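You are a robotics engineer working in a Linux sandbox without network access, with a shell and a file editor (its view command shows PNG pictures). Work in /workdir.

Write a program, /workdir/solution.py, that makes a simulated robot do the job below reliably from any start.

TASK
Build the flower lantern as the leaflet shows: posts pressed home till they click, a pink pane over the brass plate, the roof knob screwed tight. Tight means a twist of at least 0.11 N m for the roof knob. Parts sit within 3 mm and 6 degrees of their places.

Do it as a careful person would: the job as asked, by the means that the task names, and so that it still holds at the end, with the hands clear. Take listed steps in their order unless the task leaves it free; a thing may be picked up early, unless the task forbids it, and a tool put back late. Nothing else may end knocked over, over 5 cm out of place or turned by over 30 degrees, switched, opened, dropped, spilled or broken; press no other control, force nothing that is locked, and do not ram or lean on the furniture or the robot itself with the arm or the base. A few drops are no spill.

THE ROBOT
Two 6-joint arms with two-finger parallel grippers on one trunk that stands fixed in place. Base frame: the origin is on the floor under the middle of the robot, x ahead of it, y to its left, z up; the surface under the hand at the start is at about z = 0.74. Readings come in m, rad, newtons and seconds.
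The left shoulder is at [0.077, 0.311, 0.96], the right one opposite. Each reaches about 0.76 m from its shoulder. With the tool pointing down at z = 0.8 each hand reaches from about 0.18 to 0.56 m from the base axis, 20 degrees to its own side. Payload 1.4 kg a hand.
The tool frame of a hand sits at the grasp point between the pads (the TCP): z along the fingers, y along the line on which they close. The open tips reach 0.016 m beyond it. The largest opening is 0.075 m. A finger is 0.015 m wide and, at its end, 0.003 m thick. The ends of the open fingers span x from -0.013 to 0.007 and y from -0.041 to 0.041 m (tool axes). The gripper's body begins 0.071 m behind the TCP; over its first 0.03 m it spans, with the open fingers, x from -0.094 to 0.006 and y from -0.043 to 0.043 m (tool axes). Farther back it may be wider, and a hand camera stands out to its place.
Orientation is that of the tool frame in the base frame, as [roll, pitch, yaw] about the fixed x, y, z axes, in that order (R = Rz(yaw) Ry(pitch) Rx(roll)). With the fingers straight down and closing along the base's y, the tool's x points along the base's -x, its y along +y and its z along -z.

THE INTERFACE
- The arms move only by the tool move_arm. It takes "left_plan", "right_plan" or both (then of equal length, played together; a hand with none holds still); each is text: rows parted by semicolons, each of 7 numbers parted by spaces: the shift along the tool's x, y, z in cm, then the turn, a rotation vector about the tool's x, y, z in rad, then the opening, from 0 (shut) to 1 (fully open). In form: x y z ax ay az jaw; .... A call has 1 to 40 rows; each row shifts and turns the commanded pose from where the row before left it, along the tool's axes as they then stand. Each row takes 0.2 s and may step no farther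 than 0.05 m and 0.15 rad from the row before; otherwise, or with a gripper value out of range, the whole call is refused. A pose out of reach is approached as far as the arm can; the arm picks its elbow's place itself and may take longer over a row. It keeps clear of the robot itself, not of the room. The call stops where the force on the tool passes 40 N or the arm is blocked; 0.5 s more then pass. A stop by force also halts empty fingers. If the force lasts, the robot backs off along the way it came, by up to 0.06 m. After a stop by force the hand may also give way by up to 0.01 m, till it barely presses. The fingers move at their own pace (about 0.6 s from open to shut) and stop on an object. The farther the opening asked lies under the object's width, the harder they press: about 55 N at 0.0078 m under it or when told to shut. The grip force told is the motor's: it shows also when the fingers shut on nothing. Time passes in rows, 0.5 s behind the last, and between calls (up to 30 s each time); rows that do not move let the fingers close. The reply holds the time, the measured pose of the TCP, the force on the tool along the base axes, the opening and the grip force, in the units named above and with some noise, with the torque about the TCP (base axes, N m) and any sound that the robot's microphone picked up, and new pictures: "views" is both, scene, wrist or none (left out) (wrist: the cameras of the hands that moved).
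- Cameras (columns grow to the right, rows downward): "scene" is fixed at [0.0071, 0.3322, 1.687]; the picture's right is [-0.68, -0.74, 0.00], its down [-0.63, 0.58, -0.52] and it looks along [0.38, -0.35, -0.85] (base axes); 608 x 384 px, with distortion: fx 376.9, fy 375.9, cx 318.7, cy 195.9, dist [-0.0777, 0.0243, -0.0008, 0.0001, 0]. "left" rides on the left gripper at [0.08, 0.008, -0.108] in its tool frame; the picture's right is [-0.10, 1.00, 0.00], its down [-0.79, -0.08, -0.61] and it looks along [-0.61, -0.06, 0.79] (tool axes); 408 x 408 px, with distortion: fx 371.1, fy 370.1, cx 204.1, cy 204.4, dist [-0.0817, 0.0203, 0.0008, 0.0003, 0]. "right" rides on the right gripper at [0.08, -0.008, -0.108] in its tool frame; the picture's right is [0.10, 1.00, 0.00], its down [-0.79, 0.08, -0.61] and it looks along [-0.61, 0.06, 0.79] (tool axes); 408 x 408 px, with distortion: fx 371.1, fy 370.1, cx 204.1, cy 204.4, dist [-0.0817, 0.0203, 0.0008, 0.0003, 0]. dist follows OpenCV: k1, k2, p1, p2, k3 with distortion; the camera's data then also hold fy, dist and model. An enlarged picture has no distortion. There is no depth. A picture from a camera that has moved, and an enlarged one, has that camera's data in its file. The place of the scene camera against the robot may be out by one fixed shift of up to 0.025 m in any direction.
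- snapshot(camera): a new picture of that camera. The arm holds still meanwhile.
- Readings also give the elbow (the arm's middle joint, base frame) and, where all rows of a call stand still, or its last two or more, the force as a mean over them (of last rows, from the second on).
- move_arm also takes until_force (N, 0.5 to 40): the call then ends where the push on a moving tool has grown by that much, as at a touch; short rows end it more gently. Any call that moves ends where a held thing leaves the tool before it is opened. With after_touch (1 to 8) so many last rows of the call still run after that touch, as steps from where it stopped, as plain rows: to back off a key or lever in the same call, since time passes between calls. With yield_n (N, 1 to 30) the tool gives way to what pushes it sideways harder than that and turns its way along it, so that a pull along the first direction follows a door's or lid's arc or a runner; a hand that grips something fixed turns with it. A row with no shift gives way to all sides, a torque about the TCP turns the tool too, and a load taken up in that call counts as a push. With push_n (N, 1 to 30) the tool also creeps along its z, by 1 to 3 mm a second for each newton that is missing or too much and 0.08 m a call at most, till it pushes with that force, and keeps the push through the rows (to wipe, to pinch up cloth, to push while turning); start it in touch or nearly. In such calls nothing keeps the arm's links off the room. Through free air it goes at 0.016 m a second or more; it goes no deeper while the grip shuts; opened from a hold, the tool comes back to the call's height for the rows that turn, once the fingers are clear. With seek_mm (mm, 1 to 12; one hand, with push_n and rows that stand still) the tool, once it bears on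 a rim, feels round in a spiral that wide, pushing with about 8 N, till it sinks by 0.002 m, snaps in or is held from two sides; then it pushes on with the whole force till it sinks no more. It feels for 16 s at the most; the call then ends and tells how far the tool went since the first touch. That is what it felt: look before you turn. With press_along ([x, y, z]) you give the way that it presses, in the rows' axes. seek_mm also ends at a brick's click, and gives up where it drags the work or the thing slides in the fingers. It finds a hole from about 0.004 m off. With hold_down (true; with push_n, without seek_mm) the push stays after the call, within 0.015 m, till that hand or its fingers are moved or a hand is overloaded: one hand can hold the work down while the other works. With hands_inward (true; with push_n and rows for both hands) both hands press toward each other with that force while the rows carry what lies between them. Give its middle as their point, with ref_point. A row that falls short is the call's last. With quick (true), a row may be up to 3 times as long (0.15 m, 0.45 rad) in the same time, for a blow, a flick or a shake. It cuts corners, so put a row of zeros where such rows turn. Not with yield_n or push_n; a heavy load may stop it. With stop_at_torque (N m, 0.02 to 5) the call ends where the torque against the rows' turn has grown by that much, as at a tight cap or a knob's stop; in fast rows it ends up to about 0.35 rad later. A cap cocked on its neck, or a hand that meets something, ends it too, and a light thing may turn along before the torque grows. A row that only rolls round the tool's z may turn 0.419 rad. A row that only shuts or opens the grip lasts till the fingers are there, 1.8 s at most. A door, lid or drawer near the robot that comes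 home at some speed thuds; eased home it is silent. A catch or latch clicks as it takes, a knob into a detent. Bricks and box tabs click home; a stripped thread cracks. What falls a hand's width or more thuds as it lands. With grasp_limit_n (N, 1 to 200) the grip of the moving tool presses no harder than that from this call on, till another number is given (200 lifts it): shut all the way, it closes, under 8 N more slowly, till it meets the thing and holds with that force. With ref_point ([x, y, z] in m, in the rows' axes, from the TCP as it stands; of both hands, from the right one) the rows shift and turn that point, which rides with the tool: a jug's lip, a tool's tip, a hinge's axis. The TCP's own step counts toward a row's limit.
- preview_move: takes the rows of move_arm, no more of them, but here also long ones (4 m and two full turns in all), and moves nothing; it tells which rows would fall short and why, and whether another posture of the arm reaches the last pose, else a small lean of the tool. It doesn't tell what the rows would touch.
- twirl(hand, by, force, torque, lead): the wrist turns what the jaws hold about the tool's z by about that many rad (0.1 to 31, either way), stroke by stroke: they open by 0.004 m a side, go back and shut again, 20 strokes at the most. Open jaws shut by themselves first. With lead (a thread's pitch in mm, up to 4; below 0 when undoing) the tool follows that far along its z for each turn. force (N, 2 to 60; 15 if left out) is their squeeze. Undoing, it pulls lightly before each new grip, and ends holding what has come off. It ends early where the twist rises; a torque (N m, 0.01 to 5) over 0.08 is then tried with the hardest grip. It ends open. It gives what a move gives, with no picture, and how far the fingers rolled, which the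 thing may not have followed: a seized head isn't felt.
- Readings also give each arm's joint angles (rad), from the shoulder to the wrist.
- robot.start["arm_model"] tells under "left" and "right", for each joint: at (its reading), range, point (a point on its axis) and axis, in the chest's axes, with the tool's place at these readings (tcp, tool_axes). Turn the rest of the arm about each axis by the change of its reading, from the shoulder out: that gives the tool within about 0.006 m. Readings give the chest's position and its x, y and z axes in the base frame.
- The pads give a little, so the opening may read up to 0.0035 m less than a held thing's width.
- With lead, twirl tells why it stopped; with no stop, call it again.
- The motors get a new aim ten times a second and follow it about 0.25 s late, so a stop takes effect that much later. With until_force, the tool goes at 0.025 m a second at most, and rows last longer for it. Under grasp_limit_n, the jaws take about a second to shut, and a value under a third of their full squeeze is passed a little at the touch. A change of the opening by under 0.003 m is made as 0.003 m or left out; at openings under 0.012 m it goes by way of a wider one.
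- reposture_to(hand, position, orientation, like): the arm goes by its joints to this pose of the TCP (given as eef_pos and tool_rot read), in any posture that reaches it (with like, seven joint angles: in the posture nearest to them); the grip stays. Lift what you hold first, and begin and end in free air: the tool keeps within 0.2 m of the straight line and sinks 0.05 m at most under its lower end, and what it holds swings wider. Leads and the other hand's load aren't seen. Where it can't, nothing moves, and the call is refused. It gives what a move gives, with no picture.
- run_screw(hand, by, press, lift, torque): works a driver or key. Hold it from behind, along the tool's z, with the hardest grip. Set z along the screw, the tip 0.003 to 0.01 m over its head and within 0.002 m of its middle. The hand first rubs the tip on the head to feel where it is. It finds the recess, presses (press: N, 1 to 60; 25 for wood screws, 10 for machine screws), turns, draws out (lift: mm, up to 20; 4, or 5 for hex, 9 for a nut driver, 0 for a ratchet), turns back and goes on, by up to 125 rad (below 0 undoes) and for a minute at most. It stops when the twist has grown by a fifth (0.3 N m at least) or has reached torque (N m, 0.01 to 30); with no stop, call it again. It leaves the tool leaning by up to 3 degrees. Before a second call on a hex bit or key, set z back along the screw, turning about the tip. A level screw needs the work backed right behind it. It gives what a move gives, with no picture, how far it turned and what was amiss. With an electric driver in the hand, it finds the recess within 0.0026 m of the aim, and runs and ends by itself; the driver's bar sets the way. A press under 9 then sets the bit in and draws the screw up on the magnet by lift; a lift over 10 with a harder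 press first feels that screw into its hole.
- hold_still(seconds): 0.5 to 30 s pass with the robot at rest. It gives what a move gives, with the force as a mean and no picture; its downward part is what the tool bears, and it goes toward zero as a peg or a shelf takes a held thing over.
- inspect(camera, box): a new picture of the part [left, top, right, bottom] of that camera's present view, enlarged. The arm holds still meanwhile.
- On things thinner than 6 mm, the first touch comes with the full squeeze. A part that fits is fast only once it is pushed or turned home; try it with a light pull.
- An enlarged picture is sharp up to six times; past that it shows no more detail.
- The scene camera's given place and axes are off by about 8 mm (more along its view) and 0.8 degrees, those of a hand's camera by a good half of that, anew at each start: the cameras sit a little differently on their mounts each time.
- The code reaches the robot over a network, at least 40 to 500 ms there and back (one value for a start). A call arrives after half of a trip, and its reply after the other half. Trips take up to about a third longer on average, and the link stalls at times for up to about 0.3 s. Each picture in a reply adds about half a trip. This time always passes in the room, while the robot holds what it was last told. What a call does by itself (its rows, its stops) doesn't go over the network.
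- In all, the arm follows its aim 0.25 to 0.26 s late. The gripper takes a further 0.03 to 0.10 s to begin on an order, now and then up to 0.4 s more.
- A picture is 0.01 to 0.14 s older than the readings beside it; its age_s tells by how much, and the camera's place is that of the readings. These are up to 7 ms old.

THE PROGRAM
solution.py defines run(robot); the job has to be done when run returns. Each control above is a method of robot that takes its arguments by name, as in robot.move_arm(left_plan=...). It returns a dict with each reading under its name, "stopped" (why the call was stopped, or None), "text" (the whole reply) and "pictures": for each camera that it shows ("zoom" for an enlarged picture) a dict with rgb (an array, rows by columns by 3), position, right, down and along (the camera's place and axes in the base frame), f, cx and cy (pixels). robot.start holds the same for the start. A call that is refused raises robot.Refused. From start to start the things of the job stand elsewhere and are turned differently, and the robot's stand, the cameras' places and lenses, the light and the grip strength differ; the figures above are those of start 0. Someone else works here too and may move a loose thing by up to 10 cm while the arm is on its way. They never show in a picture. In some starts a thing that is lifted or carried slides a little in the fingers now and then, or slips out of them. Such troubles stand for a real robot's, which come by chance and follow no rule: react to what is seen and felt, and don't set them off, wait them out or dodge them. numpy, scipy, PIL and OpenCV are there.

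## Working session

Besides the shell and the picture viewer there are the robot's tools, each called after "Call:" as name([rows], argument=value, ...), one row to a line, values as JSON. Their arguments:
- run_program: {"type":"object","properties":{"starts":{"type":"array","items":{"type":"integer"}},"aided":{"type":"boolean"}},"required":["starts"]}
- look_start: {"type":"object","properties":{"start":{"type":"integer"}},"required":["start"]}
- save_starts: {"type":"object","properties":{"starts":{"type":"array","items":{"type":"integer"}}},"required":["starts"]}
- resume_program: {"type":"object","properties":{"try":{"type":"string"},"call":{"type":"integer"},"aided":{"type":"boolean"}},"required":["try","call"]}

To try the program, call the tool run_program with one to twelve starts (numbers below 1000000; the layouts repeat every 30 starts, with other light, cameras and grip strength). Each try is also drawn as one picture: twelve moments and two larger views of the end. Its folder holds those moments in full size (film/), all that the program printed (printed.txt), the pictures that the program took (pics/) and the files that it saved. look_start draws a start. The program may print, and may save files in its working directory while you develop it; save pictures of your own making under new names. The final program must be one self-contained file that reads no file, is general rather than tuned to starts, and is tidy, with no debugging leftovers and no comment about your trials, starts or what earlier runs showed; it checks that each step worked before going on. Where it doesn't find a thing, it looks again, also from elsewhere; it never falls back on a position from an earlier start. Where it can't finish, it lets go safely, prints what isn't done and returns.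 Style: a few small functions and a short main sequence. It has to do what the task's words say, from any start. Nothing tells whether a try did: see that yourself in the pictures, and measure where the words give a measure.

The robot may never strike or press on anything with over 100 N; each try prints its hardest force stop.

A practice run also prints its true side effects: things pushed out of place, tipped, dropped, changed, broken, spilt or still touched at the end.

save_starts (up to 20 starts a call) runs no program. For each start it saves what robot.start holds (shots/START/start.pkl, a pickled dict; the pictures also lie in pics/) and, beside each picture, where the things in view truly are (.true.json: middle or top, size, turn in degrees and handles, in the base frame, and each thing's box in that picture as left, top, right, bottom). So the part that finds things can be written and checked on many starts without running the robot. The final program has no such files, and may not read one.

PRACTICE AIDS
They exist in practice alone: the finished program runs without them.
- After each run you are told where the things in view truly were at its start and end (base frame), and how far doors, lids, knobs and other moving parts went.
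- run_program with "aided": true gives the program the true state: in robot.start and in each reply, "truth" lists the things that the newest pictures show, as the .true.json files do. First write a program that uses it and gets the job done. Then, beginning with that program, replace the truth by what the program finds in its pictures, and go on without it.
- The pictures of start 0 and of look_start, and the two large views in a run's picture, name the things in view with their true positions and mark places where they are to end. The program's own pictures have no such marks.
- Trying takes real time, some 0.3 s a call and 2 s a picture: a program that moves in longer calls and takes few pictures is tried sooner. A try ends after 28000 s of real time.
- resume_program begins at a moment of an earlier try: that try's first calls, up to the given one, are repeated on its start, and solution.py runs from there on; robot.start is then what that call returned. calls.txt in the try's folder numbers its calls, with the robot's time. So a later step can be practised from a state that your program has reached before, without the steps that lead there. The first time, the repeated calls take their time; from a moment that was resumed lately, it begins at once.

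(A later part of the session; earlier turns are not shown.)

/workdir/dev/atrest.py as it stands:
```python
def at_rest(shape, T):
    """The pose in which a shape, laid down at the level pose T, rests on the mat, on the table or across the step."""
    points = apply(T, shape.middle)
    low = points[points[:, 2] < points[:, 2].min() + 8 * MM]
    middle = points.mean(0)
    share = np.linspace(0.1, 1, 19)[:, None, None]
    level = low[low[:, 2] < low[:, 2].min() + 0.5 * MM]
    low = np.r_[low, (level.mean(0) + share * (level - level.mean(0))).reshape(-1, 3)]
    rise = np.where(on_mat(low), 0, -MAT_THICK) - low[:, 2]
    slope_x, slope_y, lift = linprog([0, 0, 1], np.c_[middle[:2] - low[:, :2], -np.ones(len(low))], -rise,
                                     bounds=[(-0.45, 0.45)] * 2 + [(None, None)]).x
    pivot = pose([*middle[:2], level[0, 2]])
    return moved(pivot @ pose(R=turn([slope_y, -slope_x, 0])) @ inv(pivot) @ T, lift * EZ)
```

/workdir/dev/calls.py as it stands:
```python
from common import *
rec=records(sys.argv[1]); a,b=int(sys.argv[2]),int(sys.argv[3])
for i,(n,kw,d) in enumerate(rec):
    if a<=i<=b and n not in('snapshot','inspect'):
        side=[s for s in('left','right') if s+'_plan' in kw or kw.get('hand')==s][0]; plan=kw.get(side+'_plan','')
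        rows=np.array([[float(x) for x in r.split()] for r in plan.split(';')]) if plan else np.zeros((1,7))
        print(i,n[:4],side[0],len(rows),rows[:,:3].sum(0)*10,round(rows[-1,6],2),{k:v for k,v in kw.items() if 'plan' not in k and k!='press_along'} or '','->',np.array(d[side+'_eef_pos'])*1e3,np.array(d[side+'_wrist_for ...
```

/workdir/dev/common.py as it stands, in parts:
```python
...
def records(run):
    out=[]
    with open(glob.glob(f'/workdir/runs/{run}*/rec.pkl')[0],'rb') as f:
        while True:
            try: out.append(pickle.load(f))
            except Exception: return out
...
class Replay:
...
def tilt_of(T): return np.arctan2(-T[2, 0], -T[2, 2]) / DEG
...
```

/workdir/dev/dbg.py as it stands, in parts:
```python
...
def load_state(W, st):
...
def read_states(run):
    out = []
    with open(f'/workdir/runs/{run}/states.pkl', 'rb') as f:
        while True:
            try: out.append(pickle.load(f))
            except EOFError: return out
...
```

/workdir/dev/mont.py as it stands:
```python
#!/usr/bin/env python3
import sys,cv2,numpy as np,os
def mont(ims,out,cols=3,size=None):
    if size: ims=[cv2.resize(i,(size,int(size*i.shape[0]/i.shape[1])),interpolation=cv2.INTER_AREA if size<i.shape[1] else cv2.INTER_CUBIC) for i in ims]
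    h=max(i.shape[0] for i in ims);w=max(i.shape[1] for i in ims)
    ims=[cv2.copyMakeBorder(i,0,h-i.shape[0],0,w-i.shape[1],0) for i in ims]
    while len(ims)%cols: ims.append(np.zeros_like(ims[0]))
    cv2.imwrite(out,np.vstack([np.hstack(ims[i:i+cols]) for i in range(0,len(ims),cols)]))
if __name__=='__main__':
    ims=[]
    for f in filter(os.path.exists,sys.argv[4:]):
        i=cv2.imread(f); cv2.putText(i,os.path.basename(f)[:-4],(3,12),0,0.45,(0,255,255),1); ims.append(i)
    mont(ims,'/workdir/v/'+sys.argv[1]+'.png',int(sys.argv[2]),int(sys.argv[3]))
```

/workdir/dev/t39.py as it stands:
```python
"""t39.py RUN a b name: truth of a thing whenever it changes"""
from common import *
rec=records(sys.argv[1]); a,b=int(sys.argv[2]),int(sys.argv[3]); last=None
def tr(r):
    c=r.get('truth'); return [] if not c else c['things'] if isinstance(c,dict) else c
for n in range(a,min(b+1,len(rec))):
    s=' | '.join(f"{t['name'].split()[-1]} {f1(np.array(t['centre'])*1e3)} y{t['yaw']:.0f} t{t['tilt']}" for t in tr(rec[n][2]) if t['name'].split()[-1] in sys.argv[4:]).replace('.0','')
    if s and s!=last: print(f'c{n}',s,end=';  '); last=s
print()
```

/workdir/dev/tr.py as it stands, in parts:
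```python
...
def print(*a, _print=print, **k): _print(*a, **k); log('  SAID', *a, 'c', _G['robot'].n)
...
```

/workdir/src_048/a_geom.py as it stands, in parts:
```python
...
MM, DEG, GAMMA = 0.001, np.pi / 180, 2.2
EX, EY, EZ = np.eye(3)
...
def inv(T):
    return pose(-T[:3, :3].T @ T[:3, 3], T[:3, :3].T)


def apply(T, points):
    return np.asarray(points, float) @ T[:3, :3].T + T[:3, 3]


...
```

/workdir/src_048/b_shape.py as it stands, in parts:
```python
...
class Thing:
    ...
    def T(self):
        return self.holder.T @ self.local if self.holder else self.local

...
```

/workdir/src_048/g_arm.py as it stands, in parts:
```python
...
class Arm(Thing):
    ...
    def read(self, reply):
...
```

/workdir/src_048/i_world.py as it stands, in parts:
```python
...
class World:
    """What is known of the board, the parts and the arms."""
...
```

```bash
cd /workdir/dev; python3 t39.py 048_start84 395 470 pane base | tr ';' '\n' | cut -c1-260 | head -40; python3 mont.py p84 3 408 ../runs/048_start84/n0403{a,b,c}.jpg ../runs/048_start84/n0439{a,b,c}.jpg; ls ../v/p84.png
```

```text
c395 pane 413,-153,821 y90 t0 | pane 369,-108,821 y0 t0 | pane 536,-432,797 y0 t2 | pane 536,-372,797 y0 t2 | base 368,-153,763 y-90 t0
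  c397 pane 413,-153,821 y90 t0 | pane 369,-108,821 y0 t0 | pane 536,-432,797 y0 t2 | pane 536,-371,797 y0 t1 | base 368,-153,763 y-90 t0
  c399 pane 413,-153,821 y90 t0 | pane 369,-108,821 y0 t0 | pane 536,-432,797 y0 t2 | pane 536,-371,824 y0 t1 | base 368,-153,763 y-90 t0
  c400 pane 413,-153,821 y90 t0 | pane 369,-108,821 y0 t0 | pane 536,-432,797 y0 t2 | pane 322,-158,928 y91 t2 | base 368,-153,763 y-90 t0
  c402 pane 413,-153,821 y90 t0 | pane 369,-109,821 y0 t0 | pane 536,-432,797 y0 t2 | pane 322,-158,927 y90 t2 | base 368,-153,763 y-90 t0
  c403 pane 413,-153,821 y90 t0 | pane 369,-109,821 y0 t0 | pane 536,-432,797 y0 t2 | pane 323,-158,927 y90 t2 | base 368,-153,763 y-90 t0
  c405 pane 413,-153,821 y90 t0 | pane 369,-109,821 y0 t0 | pane 536,-432,797 y0 t2 | pane 323,-158,927 y90 t3 | base 368,-153,763 y-90 t0
  c417 pane 413,-153,821 y90 t0 | pane 369,-109,821 y0 t0 | pane 536,-432,797 y0 t2 | pane 323,-157,927 y90 t3 | base 368,-153,763 y-90 t0
  c418 pane 413,-153,821 y90 t0 | pane 369,-109,821 y0 t0 | pane 536,-432,797 y0 t2 | pane 324,-156,928 y90 t2 | base 368,-153,763 y-90 t0
  c419 pane 413,-153,821 y90 t0 | pane 369,-109,821 y0 t0 | pane 536,-432,797 y0 t2 | pane 324,-157,929 y90 t2 | base 368,-153,763 y-90 t0
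  c420 pane 413,-153,821 y90 t0 | pane 369,-109,821 y0 t0 | pane 536,-432,797 y0 t2 | pane 323,-159,930 y90 t1 | base 368,-153,763 y-90 t0
  c421 pane 413,-153,821 y90 t0 | pane 369,-109,821 y0 t0 | pane 536,-432,797 y0 t2 | pane 323,-160,930 y90 t1 | base 368,-153,763 y-90 t0
  c422 pane 413,-153,821 y90 t0 | pane 369,-109,821 y0 t0 | pane 536,-432,797 y0 t2 | pane 324,-159,931 y90 t1 | base 368,-153,763 y-90 t0
  c424 pane 413,-153,821 y90 t0 | pane 369,-109,821 y0 t0 | pane 536,-432,797 y0 t2 | pane 324,-160,930 y90 t1 | base 368,-153,763 y-90 t0
  c428 pane 413,-153,821 y90 t0 | pane 369,-109,821 y0 t0 | pane 536,-432,797 y0 t2 | pane 323,-160,928 y90 t2 | base 368,-153,763 y-90 t0
  c430 pane 413,-153,821 y90 t0 | pane 369,-109,821 y0 t0 | pane 536,-432,797 y0 t2 | pane 324,-160,929 y90 t2 | base 368,-153,763 y-90 t0
  c432 pane 413,-153,821 y90 t0 | pane 369,-109,821 y0 t0 | pane 536,-432,797 y0 t2 | pane 324,-160,931 y91 t1 | base 368,-153,763 y-90 t0
  c437 pane 413,-153,821 y90 t0 | pane 369,-109,821 y0 t0 | pane 536,-432,797 y0 t2 | pane 324,-160,931 y90 t1 | base 368,-153,763 y-90 t0
  c442 pane 413,-153,821 y90 t0 | pane 369,-109,821 y0 t0 | pane 536,-432,797 y0 t2 | pane 324,-160,928 y90 t1 | base 368,-153,763 y-90 t0
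  c444 pane 413,-153,821 y90 t0 | pane 369,-109,821 y0 t0 | pane 536,-432,797 y0 t2 | pane 323,-161,929 y90 t1 | base 368,-153,763 y-90 t0
  c445 pane 413,-153,821 y90 t0 | pane 369,-109,821 y0 t0 | pane 536,-432,797 y0 t2 | pane 325,-160,930 y90 t1 | base 368,-153,763 y-90 t0
  c447 pane 413,-153,821 y90 t0 | pane 369,-109,821 y0 t0 | pane 536,-432,797 y0 t2 | pane 324,-160,930 y90 t1 | base 368,-153,763 y-90 t0
  c451 pane 413,-153,821 y90 t0 | pane 369,-109,821 y0 t0 | pane 536,-432,797 y0 t2 | pane 323,-160,931 y90 t1 | base 368,-153,763 y-90 t0
  c455 pane 413,-153,821 y90 t0 | pane 369,-109,821 y0 t0 | pane 536,-432,797 y0 t2 | pane 322,-161,929 y90 t1 | base 368,-153,763 y-90 t0
  c458 pane 413,-153,821 y90 t0 | pane 369,-109,821 y0 t0 | pane 536,-432,797 y0 t2 | pane 323,-161,930 y90 t1 | base 368,-153,763 y-90 t0
  c459 pane 413,-153,821 y90 t0 | pane 369,-109,821 y0 t0 | pane 536,-432,797 y0 t2 | pane 324,-160,932 y90 t1 | base 368,-153,763 y-90 t0
  c463 pane 413,-153,821 y90 t0 | pane 369,-109,821 y0 t0 | pane 536,-432,797 y0 t2 | pane 323,-161,928 y90 t1 | base 368,-153,763 y-90 t0
  c465 pane 413,-168,830 y90 t10 | pane 369,-123,838 y0 t10 | pane 536,-432,797 y0 t2 | pane 323,-170,914 y90 t21 | base 368,-157,773 y-90 t10
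  c467 pane 413,-154,821 y90 t0 | pane 369,-109,821 y0 t0 | pane 536,-432,797 y0 t2 | pane 324,-176,937 y90 t22 | base 368,-154,763 y-90 t0
  c468 pane 413,-154,821 y90 t0 | pane 369,-109,821 y0 t0 | pane 536,-432,797 y0 t2 | pane 226,-419,955 y-1 t33 | base 368,-154,763 y-90 t0
  c469 pane 413,-154,821 y90 t0 | pane 369,-109,821 y0 t0 | pane 536,-432,797 y0 t2 | pane 227,-419,955 y-1 t33 | base 368,-154,763 y-90 t0
  
../v/p84.png
```

View /workdir/v/p84.png

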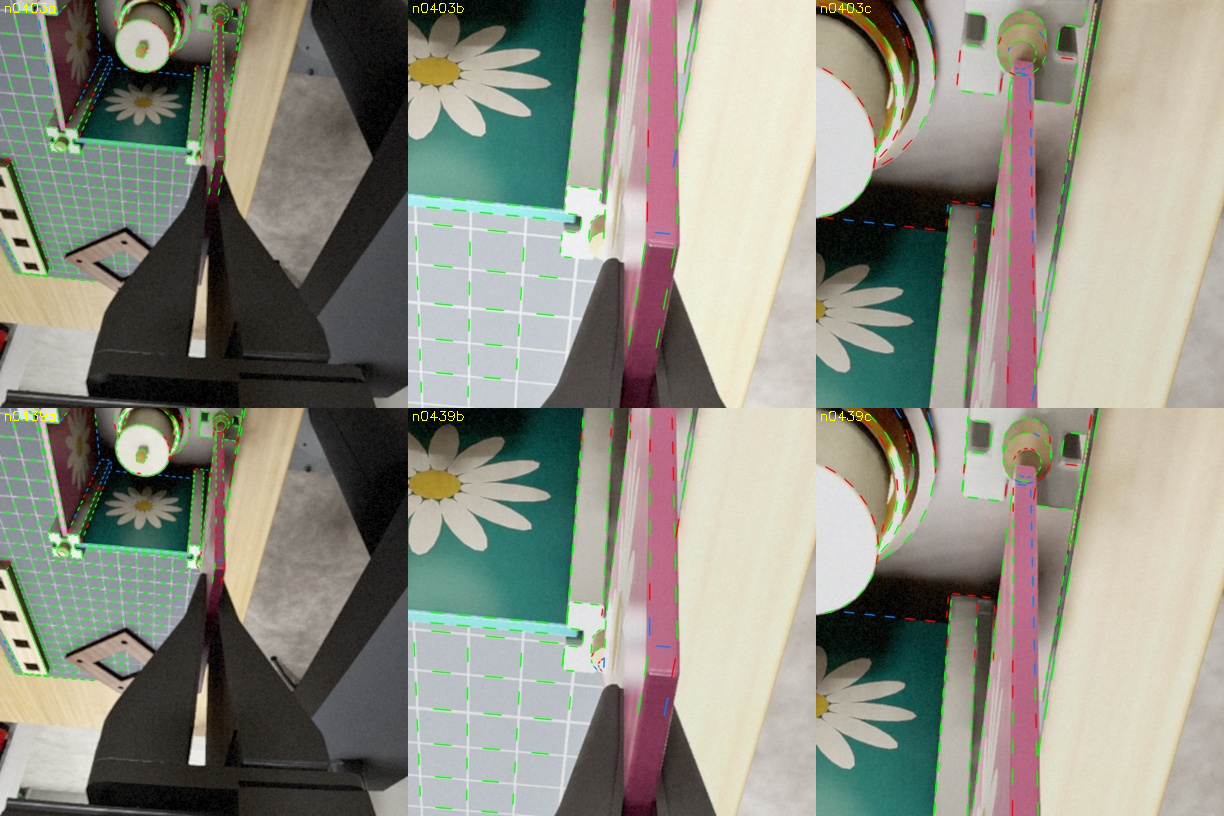

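```bash
cd /workdir/dev; cat > t57.py <<'E'
"""t57.py RUN a b: held pane against the base, estimate and truth"""
from common import *
def tr(r):
    c=r.get('truth'); return [] if not c else c['things'] if isinstance(c,dict) else c
run=os.path.basename(glob.glob(f'/workdir/runs/{sys.argv[1]}*')[0]); rec=records(run); R=Replay(run); W=World(R)
a0,b0=int(sys.argv[2]),int(sys.argv[3])
print([t for t in tr(rec[a0][2]) if 'pane' in t['name']][:1])
for n,tag,st in read_states(run):
    if tag!='look' or not a0<=n<=b0: continue
    load_state(W,st)
    for a in W.arms:
        p=a.held
        if p is None or p.holder is not a: continue
        a.read([r[2] for r in rec[:n+1] if 'left_opening' in r[2]][-1])
        ts=tr(rec[n][2]); base=[t for t in ts if t['name']=='lantern base']
        if not base: continue
        c=apply(p.T,49*MM*EZ)-W.base.T[:3,3]; o=np.array(base[0]['centre'])-15*MM*EZ
        t=min([t for t in ts if 'pane' in t['name']],key=lambda t:np.linalg.norm(np.array(t['centre'])-o-c))
        print(n,'est',c/MM,'true',(np.array(t['centre'])-o)/MM,'up est',p.T[:2,2]/DEG,'tilt',t['tilt'],'hold',inv(p.local)[:3,3]/MM,round(tilt_of(inv(p.local)),1))
E
python3 t57.py 048_start84 395 467
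```

```text
[{'name': 'flower pane', 'centre': [0.413, -0.153, 0.821], 'size': [0.076, 0.003, 0.098], 'yaw': 90.0, 'tilt': 0, 'foot_top_z': [0.772, 0.87]}]
401 est [-46.22  -3.71 179.91] true [-46.  -5. 180.] up est [-0.41  0.12] tilt 2 hold [-9.15 -0.09 91.38] 10.0
403 est [-45.64  -3.8  178.93] true [-45.  -5. 179.] up est [-0.22  0.56] tilt 2 hold [-9.15 -0.1  91.38] 10.0
406 est [-45.41  -3.3  179.63] true [-45.  -5. 179.] up est [-0.38  0.7 ] tilt 3 hold [-9.17 -0.04 91.35] 10.2
409 est [-45.38  -3.35 179.68] true [-45.  -5. 179.] up est [-0.36  0.9 ] tilt 3 hold [-9.19  0.   91.32] 10.4
412 est [-45.39  -3.38 179.72] true [-45.  -5. 179.] up est [-0.38  1.05] tilt 3 hold [-9.21 -0.02 91.26] 10.5
416 est [-44.93  -3.44 179.69] true [-45.  -5. 179.] up est [-0.22  1.41] tilt 3 hold [-9.23 -0.03 91.15] 10.8
425 est [-45.22  -0.43 172.99] true [-44.  -7. 182.] up est [-0.02  0.02] tilt 1 hold [-14.9   -0.73 100.57] 10.8
429 est [-45.4   -0.34 171.2 ] true [-45.  -7. 180.] up est [-0.29  0.14] tilt 2 hold [-14.91  -1.   100.61] 10.9
433 est [-44.89  -0.53 173.8 ] true [-44.  -7. 183.] up est [-0.01 -0.04] tilt 1 hold [-14.91  -0.98 100.64] 11.0
439 est [-44.83  -0.56 173.75] true [-44.  -7. 183.] up est [ 0.04 -0.13] tilt 1 hold [-14.92  -1.02 100.68] 11.1
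443 est [-45.52  -0.9  171.33] true [-44.  -7. 180.] up est [-0.1  -0.11] tilt 1 hold [-14.93  -1.04 100.71] 11.2
448 est [-44.9   -0.25 173.36] true [-44.  -7. 182.] up est [0.13 0.19] tilt 1 hold [-14.94  -1.06 100.74] 11.3
452 est [-45.3   -0.45 174.06] true [-45.  -7. 183.] up est [-0.11 -0.12] tilt 1 hold [-14.94  -1.01 100.77] 11.3
456 est [-46.66  -1.3  170.82] true [-46.  -8. 181.] up est [-0.17  0.04] tilt 1 hold [-14.95  -1.01 100.79] 11.4
460 est [-44.96   0.14 173.88] true [-44.  -7. 184.] up est [-0.09  0.15] tilt 1 hold [-15.5   -1.12 101.72] 11.5
464 est [-46.42  -0.67 166.08] true [-45.  -8. 180.] up est [0.17 0.36] tilt 1 hold [-15.51  -1.18 105.65] 11.6
466 est [-45.89   2.27 148.22] true [-45. -13. 156.] up est [-0.11 -0.76] tilt 21 hold [-15.51  -1.19 105.65] 11.6
```

```bash
cd /workdir/dev; ./lg 048_start76 '##### panes' 62 150 | grep -v "settled base"; python3 t57.py 048_start76 415 460 | cut -c1-150
```

```text
##### panes c 409 cpu 202 real 1704
== pane c 409 t 658.3
  chose right  tilt 10.0 -9.6,0,87.0 headings 0,89.7
  n0410 pick r board 89/90  0,.2,-.1,0,0,0
  settled pane .92 .1,-.3,0,1.5,-.1,.3
  n0416 pick r board 73/73  .6,.9,.1,-.1,.1,-.1
  picked True .0024 .9,-.1,.4,-.2,.2,-.4
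  n0420 watch r board 308/313  1.0,-.5,-.6,.2,.2,.1 | base 60/77 -.1,.1,0,0,0,.1 | pane 50/53 -.1,0,0,0,0,0
  n0423 watch r board 388/403  1.0,-.8,-1.6,.2,.1,0 | base 123/155 0,-.2,0,0,0,.1 | pane 106/126 -.1,.2,0,.1,.1,.2
  n0426 watch r board 383/403  0,-.1,-.2,0,0,0 | base 124/155 0,0,0,0,0,0 | pane 110/126 -.3,.1,-.1,0,.2,.1
  n0429 watch r board 382/402  0,0,0,0,0,0 | base 120/154 0,0,0,0,0,0 | pane 111/126 -.1,.1,0,.1,.1,.1
  n0432 watch r board 379/401  -.1,0,0,0,0,0 | base 122/154 0,0,0,0,0,0 | pane 109/126 -.1,.1,0,.1,0,.1
  aligned -6.6,-1.7,107.3,-.6,1.8,.4 3.3,1.2,14.7
  pushed 5 -6.7,-1.9,106.9,-.6,1.8,.2 .6,-.9,11.9
  n0436 watch r board 302/307  -.4,.2,.1,0,-.1,-.1 | base 64/81 .2,.1,0,0,0,-.1 | pane 50/53 0,0,0,0,0,0
  n0443 watch r board 411/429  -.4,.2,0,0,.1,-.1 | base 109/133 -.1,-.2,0,0,0,.1 | pane 85/125 -.1,.1,0,0,.1,0
  aligned .2,.3,99.7,-.1,.1,.1 5.2,1.6,1.2
  pushed 5 2.1,-.5,91.2,-.4,-.3,.1 4.0,1.7,2.2
  SHIFTED -10.2,-.1,-3.1,-.1,6.2,.1
  n0447 watch r board 319/322  -.4,0,.1,0,-.1,0 | base 60/74 -.1,.2,0,0,0,-.1 | pane 40/44 0,0,0,0,0,0
  entered -7.7,-.8,88.1,-.5,5.8,.3 4.0,1.7,2.2
  n0453 watch r board 324/329  -.4,-.5,-1.2,.3,.1,-.1 | base 50/70 .3,-.2,0,0,0,-.2 | pane 28/31 0,0,0,0,0,0
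  SAID Trying again, as the pane jammed on its way down. c 454
  FIND ['base', 'pane'] c 454
  n0456 look_from l board 157/172  -.2,.2,-.2,0,0,-.1
  n0458 look_from l board 154/161  0,.1,.3,.1,.1,-.1
  n0460 look_from l board 75/83  .1,.7,-.3,-.1,0,-.1
  located base lead .60 1.38 3 on None -124.8,-103.5,11.7 lean .2 yaw -.1
##### panes c 461 cpu 230 real 1885
== pane c 461 t 727.5
  chose right  tilt 16.6 -16.0,-.1,97.7 headings .7,89.9
  n0464 watch r board 389/391  .7,-.2,-.5,.1,.1,.1 | base 43/51 -.1,.5,0,0,0,-.1 | pane 42/48 0,0,0,0,0,0
  n0468 watch r board 477/481  .6,-.2,0,0,.1,0 | base 53/64 -.1,.1,0,0,0,0 | pane 61/80 0,.1,0,0,0,.1
  n0476 watch r board 473/477  0,.2,.4,0,0,0 | base 53/62 .2,-.1,0,0,0,0 | pane 60/80 0,.1,0,0,0,0
  aligned .8,-.2,100.1,0,-.1,0 6.8,1.8,1.1
  pushed 5 -.9,1.4,92.3,.2,.3,.1 4.2,.2,1.3
  n0479 watch r board 373/375  .4,-.4,-.4,.1,0,.1 | base 43/57 .1,.1,0,0,0,.1 | pane 39/46 0,0,0,0,0,0
  entered -1.6,.8,92.6,0,.3,-.2 4.2,.2,1.3
  n0481 watch r board 361/364  -.6,-1.0,-3.0,.5,-.2,-.1 | base 41/61 .3,.3,0,0,0,.1 | pane 40/43 0,0,0,0,0,0
  SAID Trying again, as the pane jammed on its way down. c 482
  FIND ['base', 'pane'] c 482
  n0484 look_from l board 122/175  -.3,0,-.2,0,0,-.1
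  n0486 look_from l board 120/163  -.1,0,0,.1,0,0
  n0488 look_from l board 64/83  0,.1,0,0,0,0
[{'name': 'flower pane', 'centre': [0.536, -0.202, 0.797], 'size': [0.076, 0.003, 0.098], 'yaw': 0.0, 'tilt': 2, 'foot_top_z': [0.748, 0.846]}]
420 est [ 45.93  -4.68 180.62] true [ 47.  -6. 181.] up est [-0.33  0.21] tilt 1 hold [-10.33   0.03  86.44] 9.8
423 est [ 45.26  -3.84 178.91] true [ 46.  -5. 180.] up est [-0.54  1.25] tilt 2 hold [-10.33   0.08  86.46] 9.9
426 est [ 46.11  -4.92 180.04] true [ 46.  -5. 180.] up est [-0.68  1.48] tilt 2 hold [-10.34   0.12  86.5 ] 10.0
429 est [ 46.13  -5.04 180.05] true [ 46.  -5. 180.] up est [-0.68  1.68] tilt 2 hold [-10.36   0.09  86.63] 10.2
432 est [ 46.15  -5.05 180.1 ] true [ 46.  -5. 180.] up est [-0.68  1.76] tilt 2 hold [-10.36   0.09  86.64] 10.3
436 est [ 46.42  -5.09 179.78] true [ 46.  -5. 180.] up est [-0.62  1.81] tilt 2 hold [-10.36   0.08  86.64] 10.3
443 est [ 44.86  -0.09 172.59] true [ 45.  -4. 182.] up est [-0.12  0.02] tilt 0 hold [-15.6   -0.04  95.88] 10.3
447 est [ 45.29  -3.06 160.84] true [ 45.  -3. 173.] up est [-0.5   5.88] tilt 1 hold [-15.99  -0.06  97.78] 16.6
453 est [ 44.33  -1.57 132.73] true [ 45.  -3. 147.] up est [0.05 0.42] tilt 6 hold [-15.99  -0.09  97.75] 16.6
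456 est [-127.4  -266.93  191.15] true [-125. -267.  203.] up est [15.89 -0.28] tilt 10 hold [-16.    -0.09  97.73] 16.6
458 est [-127.7  -267.26  191.15] true [-125. -267.  203.] up est [15.88 -0.33] tilt 10 hold [-16.    -0.09  97.73] 16.6
460 est [-127.89 -267.26  191.04] true [-125. -267.  203.] up est [15.99 -0.33] tilt 10 hold [-16.    -0.09  97.73] 16.6
```

```bash
cd /workdir/dev; ./lg 048_start89 '##### posts' 150 150 | grep -v "settled base" | grep -v look_from | head -110
```

```text
##### posts c 135 cpu 141 real 980
== post c 135 t 246.6
  chose right  tilt 40.0 -5.8,0,72.8 headings 0,.1
  n0136 pick r board 58/58  1.4,0,-.2,0,.1,-.2
  settled post .86 0,0,-.1,.1,-.4,.1
  n0140 pick r board 65/69  .8,.8,-.4,-.1,.1,-.3
  picked True .0192 .2,.1,-1.3,-.2,.3,.3
  n0144 watch r board 174/179  .4,0,.1,0,.1,0 | base 25/26 -.2,0,0,0,0,-.2 | post 40/58 0,0,0,0,0,0
  n0147 watch r board 187/202  .2,.4,-.2,-.2,.1,-.1 | base 43/49 .1,-.1,0,0,0,.3 | post 56/83 0,.1,0,0,0,0
  n0150 watch r board 170/201  0,.2,-.2,0,0,0 | base 42/49 -.4,0,0,0,0,0 | post 56/83 0,.1,0,0,0,0
  aligned .3,.1,12.6,.2,.1,0 .4,-.9,2.6
  pushed 5 1.2,.7,-.3,0,-.4,0 -4.8,-1.5,13.7
  n0153 watch r board 147/152  -.9,-.4,-.3,0,-.1,.1 | base 24/33 .2,-.1,0,0,0,0 | post 39/51 0,0,0,0,0,0
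  entered 1.6,.4,.6,.1,-.5,-.1 -4.8,-1.5,13.7
  sunk 1.6,.4,.6,.1,-.5,-.1 -4.8,-1.5,13.7
  n0157 release r board 214/222  .5,.1,.3,-.1,.1,0 | base 44/45 .2,.3,0,0,0,-.1
  settled post .92 -.1,-.1,-1.2,-.1,.6,.3
  FINAL post 1.8,.2,.9,0,0,.3
  chose right  tilt 15.0 -2.3,0,59.3 headings .4,0
  n0158 pick r board 261/266  .6,.6,0,-.1,.1,-.1
  settled post .92 -.7,-.2,-.1,-.1,-.1,.5
  n0162 pick r board 158/160  0,.6,-.1,0,0,-.1
  picked True .0194 0,-.1,-1.5,-.2,.3,-.2
    c165 move_arm {'push_n': 8} heard: snap
  pushed 8 1.0,.1,-1.4,-.3,-.4,.8 -1.5,-.4,9.8
  n0170 release r board 268/272  .1,-.6,-.6,0,0,.2 | base 74/81 0,0,0,0,0,0
  settled post .94 -1.1,-.4,.2,.3,.5,0
== post c 170 t 297.8
  chose left  tilt 20.0 -3.1,0,73.4 headings 0,-89.9
  n0172 pick l board 92/96  .7,-.9,-.4,.1,.1,.1
  settled post .92 -.2,0,0,.2,-.1,.4
  n0176 pick l board 78/86  .8,-1.4,-.7,.1,0,.1
  picked True .0194 -.3,-.1,-1.0,.1,.2,-.1
  SHIFTED 0,0,-8.0,.1,0,0
  n0180 watch l board 0/0 ADRIFT -.5,-1.2,.5,.2,0,-.1 | base 44/141 .4,.2,0,0,0,-1.1 | post 45/85 0,.1,0,.1,0,0
  SHIFTED -.5,.1,-4.4,.1,.3,0
  n0185 watch l board 0/0 ADRIFT -.2,-.8,.6,.1,0,0 | base 56/184 .2,.2,0,0,0,-.2 | post 63/123 -.3,.2,-.1,.1,.2,0
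  n0195 watch l board 57/130  -.8,-1.2,-.3,.3,-.4,-.6 | base 53/183 .4,-.5,0,0,0,-.5 | post 53/123 .1,.1,0,.1,0,0
  n0200 watch l board 62/136  0,-.1,-.9,0,-.1,-.6 | base 59/187 1.2,.2,0,0,0,-.3 | post 62/121 0,.1,0,.1,0,0
  n0208 watch l board 0/0 ADRIFT -.2,-.6,0,.2,0,-.1 | base 60/188 0,.1,0,0,0,.2 | post 64/122 0,.1,-.1,.1,0,0
  aligned -.2,-.8,12.4,0,.1,-.2 7.5,-7.5,-1.3
  pushed 5 .6,0,.4,.3,0,-.2 3.6,-2.8,2.4
  n0211 watch l board 0/0 ADRIFT .1,-.5,.1,.1,0,.1 | base 41/143 .4,-.2,0,0,0,.6 | post 49/82 0,0,0,0,0,0
  entered .7,-.6,.2,.1,.1,-.8 3.6,-2.8,2.4
  pushed 5 .8,-.4,-7.9,.2,0,-.7 2.7,-2.5,4.0
  pushed 5 .9,-.6,-8.3,.2,0,-.7 4.5,-4.1,6.9
  sunk .9,-.6,-8.3,.2,0,-.7 4.5,-4.1,6.9
  n0217 release l board 0/0 ADRIFT -.7,-.2,.1,0,-.1,.1 | base 50/171 .1,.3,0,0,0,.2
  settled post .46 -.6,1.5,-.1,.5,.5,.9
  SAID Trying again, as the post does not sit in its place. c 217
  FIND ['post'] c 217
  settled post .28 -.3,2.0,.2,-1.4,-.2,-.1
  settled post .10 .3,-.4,-.1,.5,.4,.1
  settled post .27 1.4,.9,9.1,1.1,-1.0,1.5
  settled post .92 9.2,9.5,.2,-.3,-.2,-2.1
  settled post .70 2.8,8.6,0,0,0,-1.2
  settled post .88 12.5,.6,0,0,-.1,-1.9
  settled post .65 4.7,.6,0,0,-.1,-1.2
  settled post .63 -.2,-7.8,-6.7,-2.1,-1.2,-5.3
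  settled post .58 .3,207.8,45.4,-76.5,-.3,-.3
  located post lead .24 .25 3 on None 5.8,261.0,52.8 lean .4 yaw -6.6
  settled post .29 -.3,2.2,.2,-1.3,-.2,-.3
  settled post .15 1.7,.6,-.1,.5,-.2,-.8
  settled post .27 2.0,1.3,0,.4,-2.1,.5
  settled post .67 -.9,-2.3,1.9,-.1,.2,3.9
  settled post .52 6.4,.8,.2,.7,1.2,4.1
  settled post .43 2.6,0,0,0,0,-1.2
  settled post .45 8.5,0,.2,-.3,.5,-7.0
  settled post .51 .1,6.9,1.5,.6,3.6,-2.9
  settled post .63 -1.0,6.3,7.5,-1.3,1.0,-.2
  settled post .52 -3.9,-.4,-8.5,-1.3,4.2,-25.8
  settled post .49 1.4,7.3,5.9,-5.9,.5,-7.0
  settled post .50 11.3,29.3,175.5,89.6,5.1,-2.3
  located post lead .01 .01 6 on None 118.0,-25.6,3.0 lean 91.1 yaw -116.2
  settled post .27 4.7,-1.9,.1,1.2,2.1,-.6
  settled post .20 4.8,-6.4,-.2,.4,.4,-4.2
  settled post .25 4.0,-8.7,-.3,-.8,-.1,-1.5
  settled post .61 -1.5,.4,2.6,-.3,0,-.4
  settled post .44 -6.4,-4.4,1.5,.2,.3,.9
  settled post .49 -9.5,7.0,-1.2,.1,.5,5.0
  settled post .41 2.9,1.2,-.2,.9,4.0,-2.1
  settled post .46 -.7,1.0,2.3,.3,-1.1,9.7
  settled post .50 4.9,-1.0,-6.9,-3.1,-6.8,3.7
  settled post .37 -2.1,-1.4,-1.5,-1.4,1.8,-.6
  settled post .40 0,8.7,10.0,3.6,.3,3.2
  settled post .32 -2.2,293.7,8.9,15.2,-2.2,-.8
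  located post lead .04 .04 20 on None 6.6,280.8,55.2 lean .3 yaw -4.9
  settled post .27 4.7,-1.9,.1,1.2,2.1,-.6
  settled post .18 4.1,-6.2,0,.7,.5,-3.8
  settled post .25 4.0,-8.7,-.3,-.8,-.1,-1.5
  settled post .60 -1.6,1.3,2.7,0,-.1,3.0
  settled post .44 -6.4,-4.4,1.5,.2,.3,.9
  settled post .52 -6.4,1.5,2.1,.3,-.1,3.3
  settled post .41 2.9,1.2,-.2,.9,4.0,-2.1
  settled post .45 -.5,1.6,2.3,.5,-1.0,9.2
  settled post .50 4.9,-1.0,-6.9,-3.1,-6.8,3.7
  settled post .37 -2.1,-1.4,-1.5,-1.4,1.8,-.6
  settled post .41 0,8.7,9.9,3.6,.2,3.1
  settled post .30 -1.5,328.0,88.8,120.5,-.3,-.5
  located post lead .06 .06 23 on None 6.5,281.3,55.3 lean .1 yaw -1.5
  settled post .23 4.8,1.2,0,1.0,-.3,.1
  settled post .19 4.2,-6.1,0,.8,.5,-4.2
  settled post .23 1.8,1.5,.2,.1,-1.2,2.0
  settled post .64 -1.4,1.3,2.7,.1,0,3.6
  settled post .42 6.4,-2.4,.2,.5,.2,-1.1
  settled post .55 -6.2,1.3,2.2,.3,-.1,3.2
  settled post .31 -7.4,-6.4,.5,-.2,1.4,0
  settled post .39 5.6,-.6,-8.2,-3.0,-6.3,5.1
  settled post .46 .4,-2.0,2.0,-1.1,1.9,23.3
  settled post .35 -1.0,-8.4,4.4,.2,2.0,-5.9
```

```bash
cd /workdir/dev; python3 t39.py 048_start89 170 220 post base board | tr ';' '\n' | cut -c1-250 | head -30; python3 calls.py 048_start89 170 186 | cut -c1-200; python3 mont.py p89 3 408 ../runs/048_start89/n0{176a,180a,185a,185b,208a,217a}.jpg
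```

```text
c170 post 553,230,807 y-90 t0 | post 553,170,807 y-90 t0 | post 553,110,807 y-90 t0 | post 414,-174,821 y-89 t0 | base 369,-129,763 y-90 t0 | board 448,-100,753 y-90 t0
  c172 post 553,230,807 y-90 t0 | post 553,170,807 y-90 t0 | post 553,110,807 y-90 t0 | post 414,-174,821 y-89 t0 | board 448,-100,753 y-90 t0 | base 369,-129,763 y-90 t0
  c176 post 553,230,807 y-90 t0 | post 553,170,807 y-90 t0 | post 553,109,807 y-90 t0 | post 414,-174,821 y-89 t0 | board 448,-100,753 y-90 t0 | base 369,-129,763 y-90 t0
  c178 post 553,230,807 y-90 t0 | post 553,170,807 y-90 t0 | post 552,110,812 y-89 t1 | post 414,-174,821 y-89 t0 | board 448,-100,753 y-90 t0 | base 369,-129,763 y-90 t0
  c179 post 500,181,807 y-91 t0 | post 499,121,807 y-91 t0 | post 415,-84,824 y-179 t15 | post 353,-219,821 y-91 t0 | board 389,-146,753 y-91 t0 | base 309,-173,763 y-91 t0
  c181 post 500,181,807 y-91 t0 | post 499,121,807 y-91 t0 | post 417,-86,824 y-179 t15 | post 353,-219,821 y-91 t0 | board 389,-146,753 y-91 t0 | base 309,-173,763 y-91 t0
  c182 post 500,181,807 y-91 t0 | post 499,121,807 y-91 t0 | post 417,-86,824 y-179 t14 | post 353,-219,821 y-91 t0 | board 389,-146,753 y-91 t0 | base 309,-173,763 y-91 t0
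  c183 post 500,181,807 y-91 t0 | post 499,121,807 y-91 t0 | post 415,-86,822 y-180 t14 | post 353,-219,821 y-91 t0 | board 389,-146,753 y-91 t0 | base 309,-173,763 y-91 t0
  c184 post 500,181,807 y-91 t0 | post 499,121,807 y-91 t0 | post 416,-87,823 y-180 t15 | post 353,-219,821 y-91 t0 | board 389,-146,753 y-91 t0 | base 309,-173,763 y-91 t0
  c187 post 500,181,807 y-91 t0 | post 499,121,807 y-91 t0 | post 415,-87,823 y180 t15 | post 353,-219,821 y-91 t0 | board 389,-146,753 y-91 t0 | base 309,-173,763 y-91 t0
  c188 post 500,181,807 y-91 t0 | post 499,121,807 y-91 t0 | post 413,-86,825 y180 t15 | post 353,-219,821 y-91 t0 | board 389,-146,753 y-91 t0 | base 309,-173,763 y-91 t0
  c189 post 500,181,807 y-91 t0 | post 499,121,807 y-91 t0 | post 416,-89,831 y180 t15 | post 353,-219,821 y-91 t0 | board 389,-146,753 y-91 t0 | base 309,-173,763 y-91 t0
  c190 post 500,181,807 y-91 t0 | post 499,121,807 y-91 t0 | post 414,-89,829 y180 t15 | post 353,-219,821 y-91 t0 | board 389,-146,753 y-91 t0 | base 309,-173,763 y-91 t0
  c192 post 500,181,807 y-91 t0 | post 499,121,807 y-91 t0 | post 412,-87,824 y180 t15 | post 353,-219,821 y-91 t0 | board 389,-146,753 y-91 t0 | base 309,-173,763 y-91 t0
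  c193 post 500,181,807 y-91 t0 | post 499,121,807 y-91 t0 | post 413,-87,826 y180 t15 | post 353,-219,821 y-91 t0 | board 389,-146,753 y-91 t0 | base 309,-173,763 y-91 t0
  c194 post 500,181,807 y-91 t0 | post 499,121,807 y-91 t0 | post 414,-88,826 y180 t15 | post 353,-219,821 y-91 t0 | board 389,-146,753 y-91 t0 | base 309,-173,763 y-91 t0
  c197 post 500,181,807 y-91 t0 | post 499,121,807 y-91 t0 | post 417,-90,831 y179 t15 | post 353,-219,821 y-91 t0 | board 389,-146,753 y-91 t0 | base 309,-173,763 y-91 t0
  c198 post 500,181,807 y-91 t0 | post 499,121,807 y-91 t0 | post 416,-88,828 y179 t15 | post 353,-219,821 y-91 t0 | board 389,-146,753 y-91 t0 | base 309,-173,763 y-91 t0
  c199 post 500,181,807 y-91 t0 | post 499,121,807 y-91 t0 | post 417,-89,828 y179 t15 | post 353,-219,821 y-91 t0 | board 389,-146,753 y-91 t0 | base 309,-173,763 y-91 t0
  c202 post 500,181,807 y-91 t0 | post 499,121,807 y-91 t0 | post 417,-88,827 y179 t15 | post 353,-219,821 y-91 t0 | board 389,-146,753 y-91 t0 | base 309,-173,763 y-91 t0
  c203 post 500,181,807 y-91 t0 | post 499,121,807 y-91 t0 | post 418,-89,827 y178 t15 | post 353,-219,821 y-91 t0 | board 389,-146,753 y-91 t0 | base 309,-173,763 y-91 t0
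  c204 post 500,181,807 y-91 t0 | post 499,121,807 y-91 t0 | post 418,-88,826 y178 t14 | post 353,-219,821 y-91 t0 | board 389,-146,753 y-91 t0 | base 309,-173,763 y-91 t0
  c205 post 500,181,807 y-91 t0 | post 499,121,807 y-91 t0 | post 417,-87,823 y178 t14 | post 353,-219,821 y-91 t0 | board 389,-146,753 y-91 t0 | base 309,-173,763 y-91 t0
  c206 post 500,181,807 y-91 t0 | post 499,121,807 y-91 t0 | post 417,-88,825 y178 t14 | post 353,-219,821 y-91 t0 | board 389,-146,753 y-91 t0 | base 309,-173,763 y-91 t0
  c207 post 500,181,807 y-91 t0 | post 499,121,807 y-91 t0 | post 417,-88,826 y178 t14 | post 353,-219,821 y-91 t0 | board 389,-146,753 y-91 t0 | base 309,-173,763 y-91 t0
  c210 post 500,181,807 y-91 t0 | post 499,121,807 y-91 t0 | post 417,-88,815 y178 t15 | post 353,-219,821 y-91 t0 | board 389,-146,753 y-91 t0 | base 309,-173,763 y-91 t0
  c212 post 500,181,807 y-91 t0 | post 499,121,807 y-91 t0 | post 417,-88,807 y178 t15 | post 353,-219,821 y-91 t0 | board 389,-146,753 y-91 t0 | base 309,-173,763 y-91 t0
  c213 post 500,181,807 y-91 t0 | post 499,121,807 y-91 t0 | post 417,-88,807 y179 t15 | post 353,-219,821 y-91 t0 | board 389,-146,753 y-91 t0 | base 309,-173,763 y-91 t0
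  c215 post 500,181,807 y-91 t0 | post 499,121,807 y-91 t0 | post 419,-33,758 y178 t90 | post 353,-219,821 y-91 t0 | board 389,-146,753 y-91 t0 | base 309,-173,763 y-91 t0
  c218 post 500,181,807 y-91 t0 | post 499,121,807 y-91 t0 | post 419,-33,758 y178 t90 | post 353,-219,821 y-91 t0 | base 309,-173,763 y-91 t0 | board 389,-146,753 y-91 t0
171 move r 11 [ 136.63 -243.76 -103.54] 0.48  -> [ 251.4 -423.8  991.8] [-1.   0.8 -1.2] 0.0363  
172 move l 15 [-233.93 -301.7   165.82] 0.48  -> [524.9 108.3 888.8] [-8.6  5.5 -2. ] 0.0362  
174 move l 7 [-2.14  7.1  69.31] 0.48  -> [547.8 112.6 823.9] [-7.1  2.2  0.8] 0.0362  
175 move l 2 [-0.93 -1.44  1.72] 0.48  -> [550.6 110.7 823. ] [-3.3  1.8  0.7] 0.0362  
176 move l 1 [0. 0. 0.] 0.0  -> [550.8 111.3 822.8] [-4.8  1.5 -0.4] 0.0194  
178 move l 3 [ -8.23  -1.77 -23.48] 0.0  -> [550.3 111.5 843.8] [ 0.   0.5 -3.3] 0.0194  
179 move l 20 [ -40.54 -166.91   16.92] 0.0  -> [412.4 -78.2 859.7] [-4.9  5.1 -0.5] 0.0194  
181 move l 2 [-1.48  1.02  0.66] 0.0  -> [414.3 -80.4 859.5] [-6.7  5.6 -0.5] 0.0194  
182 move l 2 [-0.39 -1.13  0.32] 0.0  -> [413.6 -80.7 859.5] [-6.1  5.9 -0.7] 0.0194  
183 move l 2 [-0.18 -0.66  0.27] 0.0  -> [412.9 -80.  858.6] [ 2.7 -3.2 -0.2] 0.0194  
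184 move l 2 [-0.87 -0.17 -0.18] 0.0  -> [413.1 -81.6 859.4] [-5.3  5.1 -1.1] 0.0194  
```

View /workdir/v/p89.png

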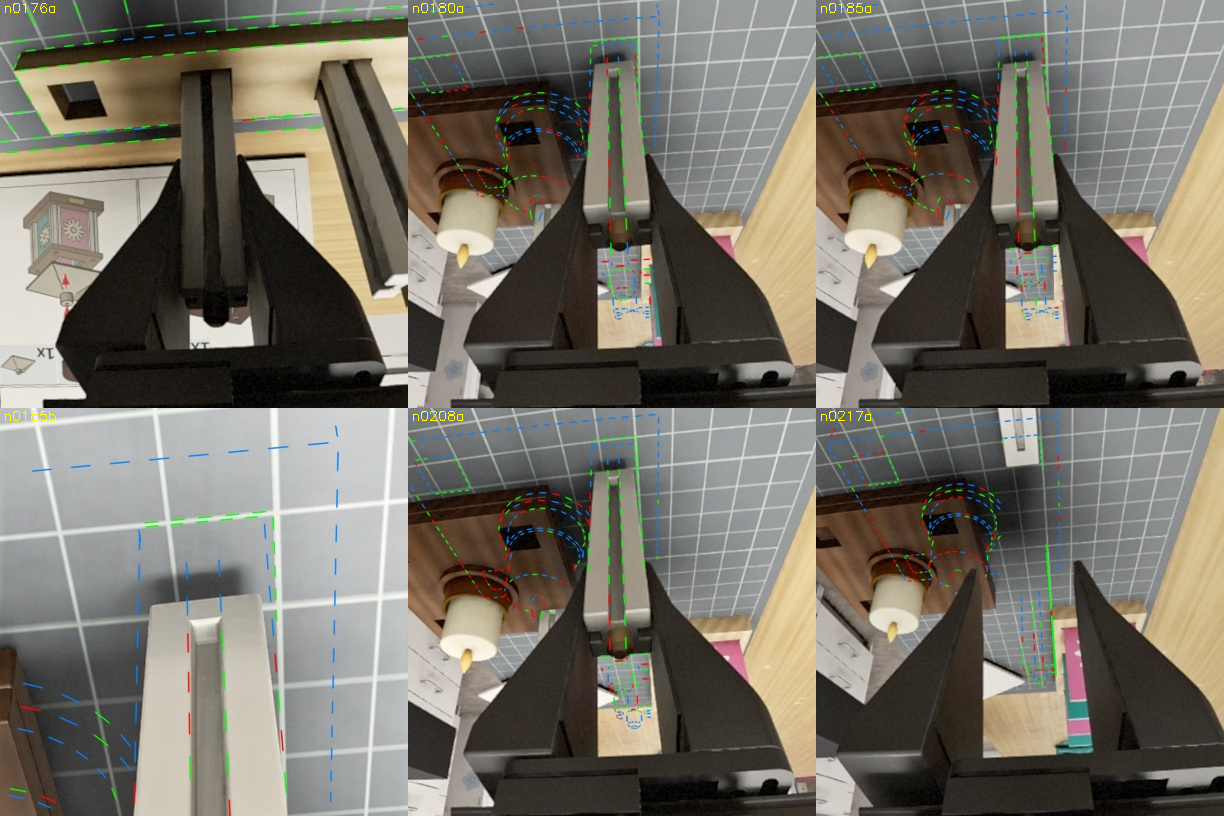

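```bash
cd /workdir/dev; ./lg 048_start78 '##### posts' 150 150 | grep -v "settled base" | grep -v look_from | head -70
```

```text
##### posts c 107 cpu 267 real 1229
== post c 107 t 208.8
  chose right  tilt 30.0 -4.5,0,73.4 headings 0,0
  n0108 pick r board 79/80  0,-.5,.2,.1,0,.1
  settled post .86 -.1,.2,0,.1,-.3,.1
  n0113 pick r board 71/74  1.2,.5,.2,0,.1,-.1
  picked True .0192 1.3,0,.2,-.7,.2,-.1
  n0117 watch r board 193/204  1.0,.6,.1,-.1,.1,-.2 | base 25/36 .1,0,0,0,0,-.2 | post 40/62 0,0,0,0,0,0
  n0121 watch r board 202/218  0,.1,-.2,0,0,-.1 | base 45/59 -.2,-.1,0,0,0,.3 | post 59/90 0,.1,-.1,0,0,0
  aligned -.4,.4,12.8,.2,0,-.1 -3.9,-.2,-.8
  pushed 5 .6,0,.4,.1,-.1,-.2 .5,1.7,10.4
  n0124 watch r board 183/189  -.4,.4,-.4,-.1,-.1,-.1 | base 24/36 -.1,-.2,0,0,0,0 | post 40/56 0,0,0,0,0,0
  entered .8,.5,.9,.1,-.2,-.1 .5,1.7,10.4
  sunk .8,.5,.9,.1,-.2,-.1 .5,1.7,10.4
  n0128 release r board 252/265  .4,-.7,.3,.1,.1,.1 | base 48/52 .1,.4,0,0,0,-.1
  settled post .95 .2,-.4,-1.0,-.1,.2,1.1
  FINAL post 1.2,0,.9,0,0,1.2
  chose right  tilt 15.0 -2.3,0,59.3 headings 1.2,0
  n0129 pick r board 274/282  .3,.3,-.3,0,0,-.2
  settled post .90 -1.3,-.3,0,0,.2,-.1
  n0135 pick r board 146/152  -.1,-.4,0,0,0,0
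  picked True .0192 -1.1,.1,.1,.3,-.1,-.2
  pushed 8 -.7,-.2,-.4,.3,.4,1.0 1.0,1.6,8.9
    c139 move_arm {'push_n': 12} heard: snap
  pushed 12 -.9,-.7,-2.1,.3,.4,1.0 -4.1,-1.2,14.9
  n0145 release r board 266/276  .2,-.5,.1,0,.1,.1 | base 68/80 0,0,0,0,0,0
  settled post .84 .6,.4,.4,-.3,-.3,-.3
== post c 145 t 255.7
  chose left  tilt 30.0 -4.5,0,73.4 headings 0,-89.9
  n0147 pick l board 89/95  .7,-.2,-.8,0,-.1,0
  settled post .95 -.7,-.4,-.1,.1,-.3,.2
  n0154 pick l board 69/75  1.2,-1.0,-.7,.1,.1,.1
  picked True .0192 1.3,-.2,.2,.4,.2,.1
  n0158 watch l board 204/204  .2,.7,-.5,-.3,.6,-.2 | base 113/138 .5,.5,0,0,0,0 | post 42/57 .1,0,0,0,0,0
  SHIFTED 4.6,-.2,-2.2,-.2,-4.4,0
  n0162 watch l board 181/188  -.8,-1.0,.7,.1,.1,0 | base 147/188 -.1,-.3,0,0,0,-.1 | post 74/99 .1,0,.1,0,0,0
  n0170 watch l board 183/183  .9,.7,-.2,-.1,.1,-.1 | base 147/196 -.2,-.1,0,0,0,0 | post 74/99 0,0,.1,0,0,0
  n0174 watch l board 179/184  -.1,.2,-.1,-.1,0,0 | base 163/199 .4,.2,0,0,0,.2 | post 75/97 0,.1,.1,.1,0,0
  aligned .5,.5,13.5,0,0,.1 -6.0,5.7,-1.3
  pushed 5 -.5,-1.1,3.5,-.2,.2,.1 2.8,-1.9,9.4
  SHIFTED 0,-.1,-7.7,-.1,0,0
  n0177 watch l board 167/167  -.6,.4,-.9,-.1,-.1,0 | base 112/143 .1,.3,0,0,0,.1 | post 52/67 0,0,0,0,0,0
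  entered .1,-.8,-3.1,-.2,.2,-.1 2.8,-1.9,9.4
  sunk .1,-.8,-3.1,-.2,.2,-.1 2.8,-1.9,9.4
  n0181 release l board 242/249  -.8,-1.5,1.1,.1,.1,0 | base 135/172 -.2,-.1,0,0,0,-.1
  settled post .30 2.0,.6,3.2,.1,-.2,-.1
  SAID Trying again, as the post is not where it was put. c 181
  FIND ['post'] c 181
  settled post .20 2.7,1.2,0,.9,.2,.6
  settled post .16 -4.9,-.9,.1,.2,.5,.7
  settled post .21 .1,.2,7.1,.6,-.4,.9
  settled post .73 2.5,.3,0,-.2,-.5,3.4
  settled post .78 -7.5,.1,0,0,.2,4.9
  settled post .29 -7.2,1.9,-4.6,2.6,-.2,.3
  settled post .44 .8,-8.6,-.2,.7,-.6,.2
  settled post .93 1.5,6.6,-4.8,-.2,1.3,4.7
  settled post .41 0,-4.7,8.3,-.7,2.2,-4.5
  settled post .36 -.4,4.9,-1.0,.1,-.7,-.7
  settled post .53 0,144.6,364.2,2.9,-1.3,.2
  settled post .93 7.8,410.9,251.8,135.2,.1,0
  located post lead .40 .40 3 on None 157.7,372.2,2.1 lean 90.0 yaw -135.3
##### posts c 188 cpu 296 real 1431
== post c 188 t 321.6
  FINAL post .2,0,-.2,0,0,.7
== post c 188 t 321.6
  SAID Trying again, as no arm can bring the post to its place. c 188
  FIND ['post'] c 188
  settled post .03 0,-1.4,.4,4.2,.6,.1
  settled post .00 0,0,0,0,0,0
  settled post .00 0,0,0,0,0,0
```

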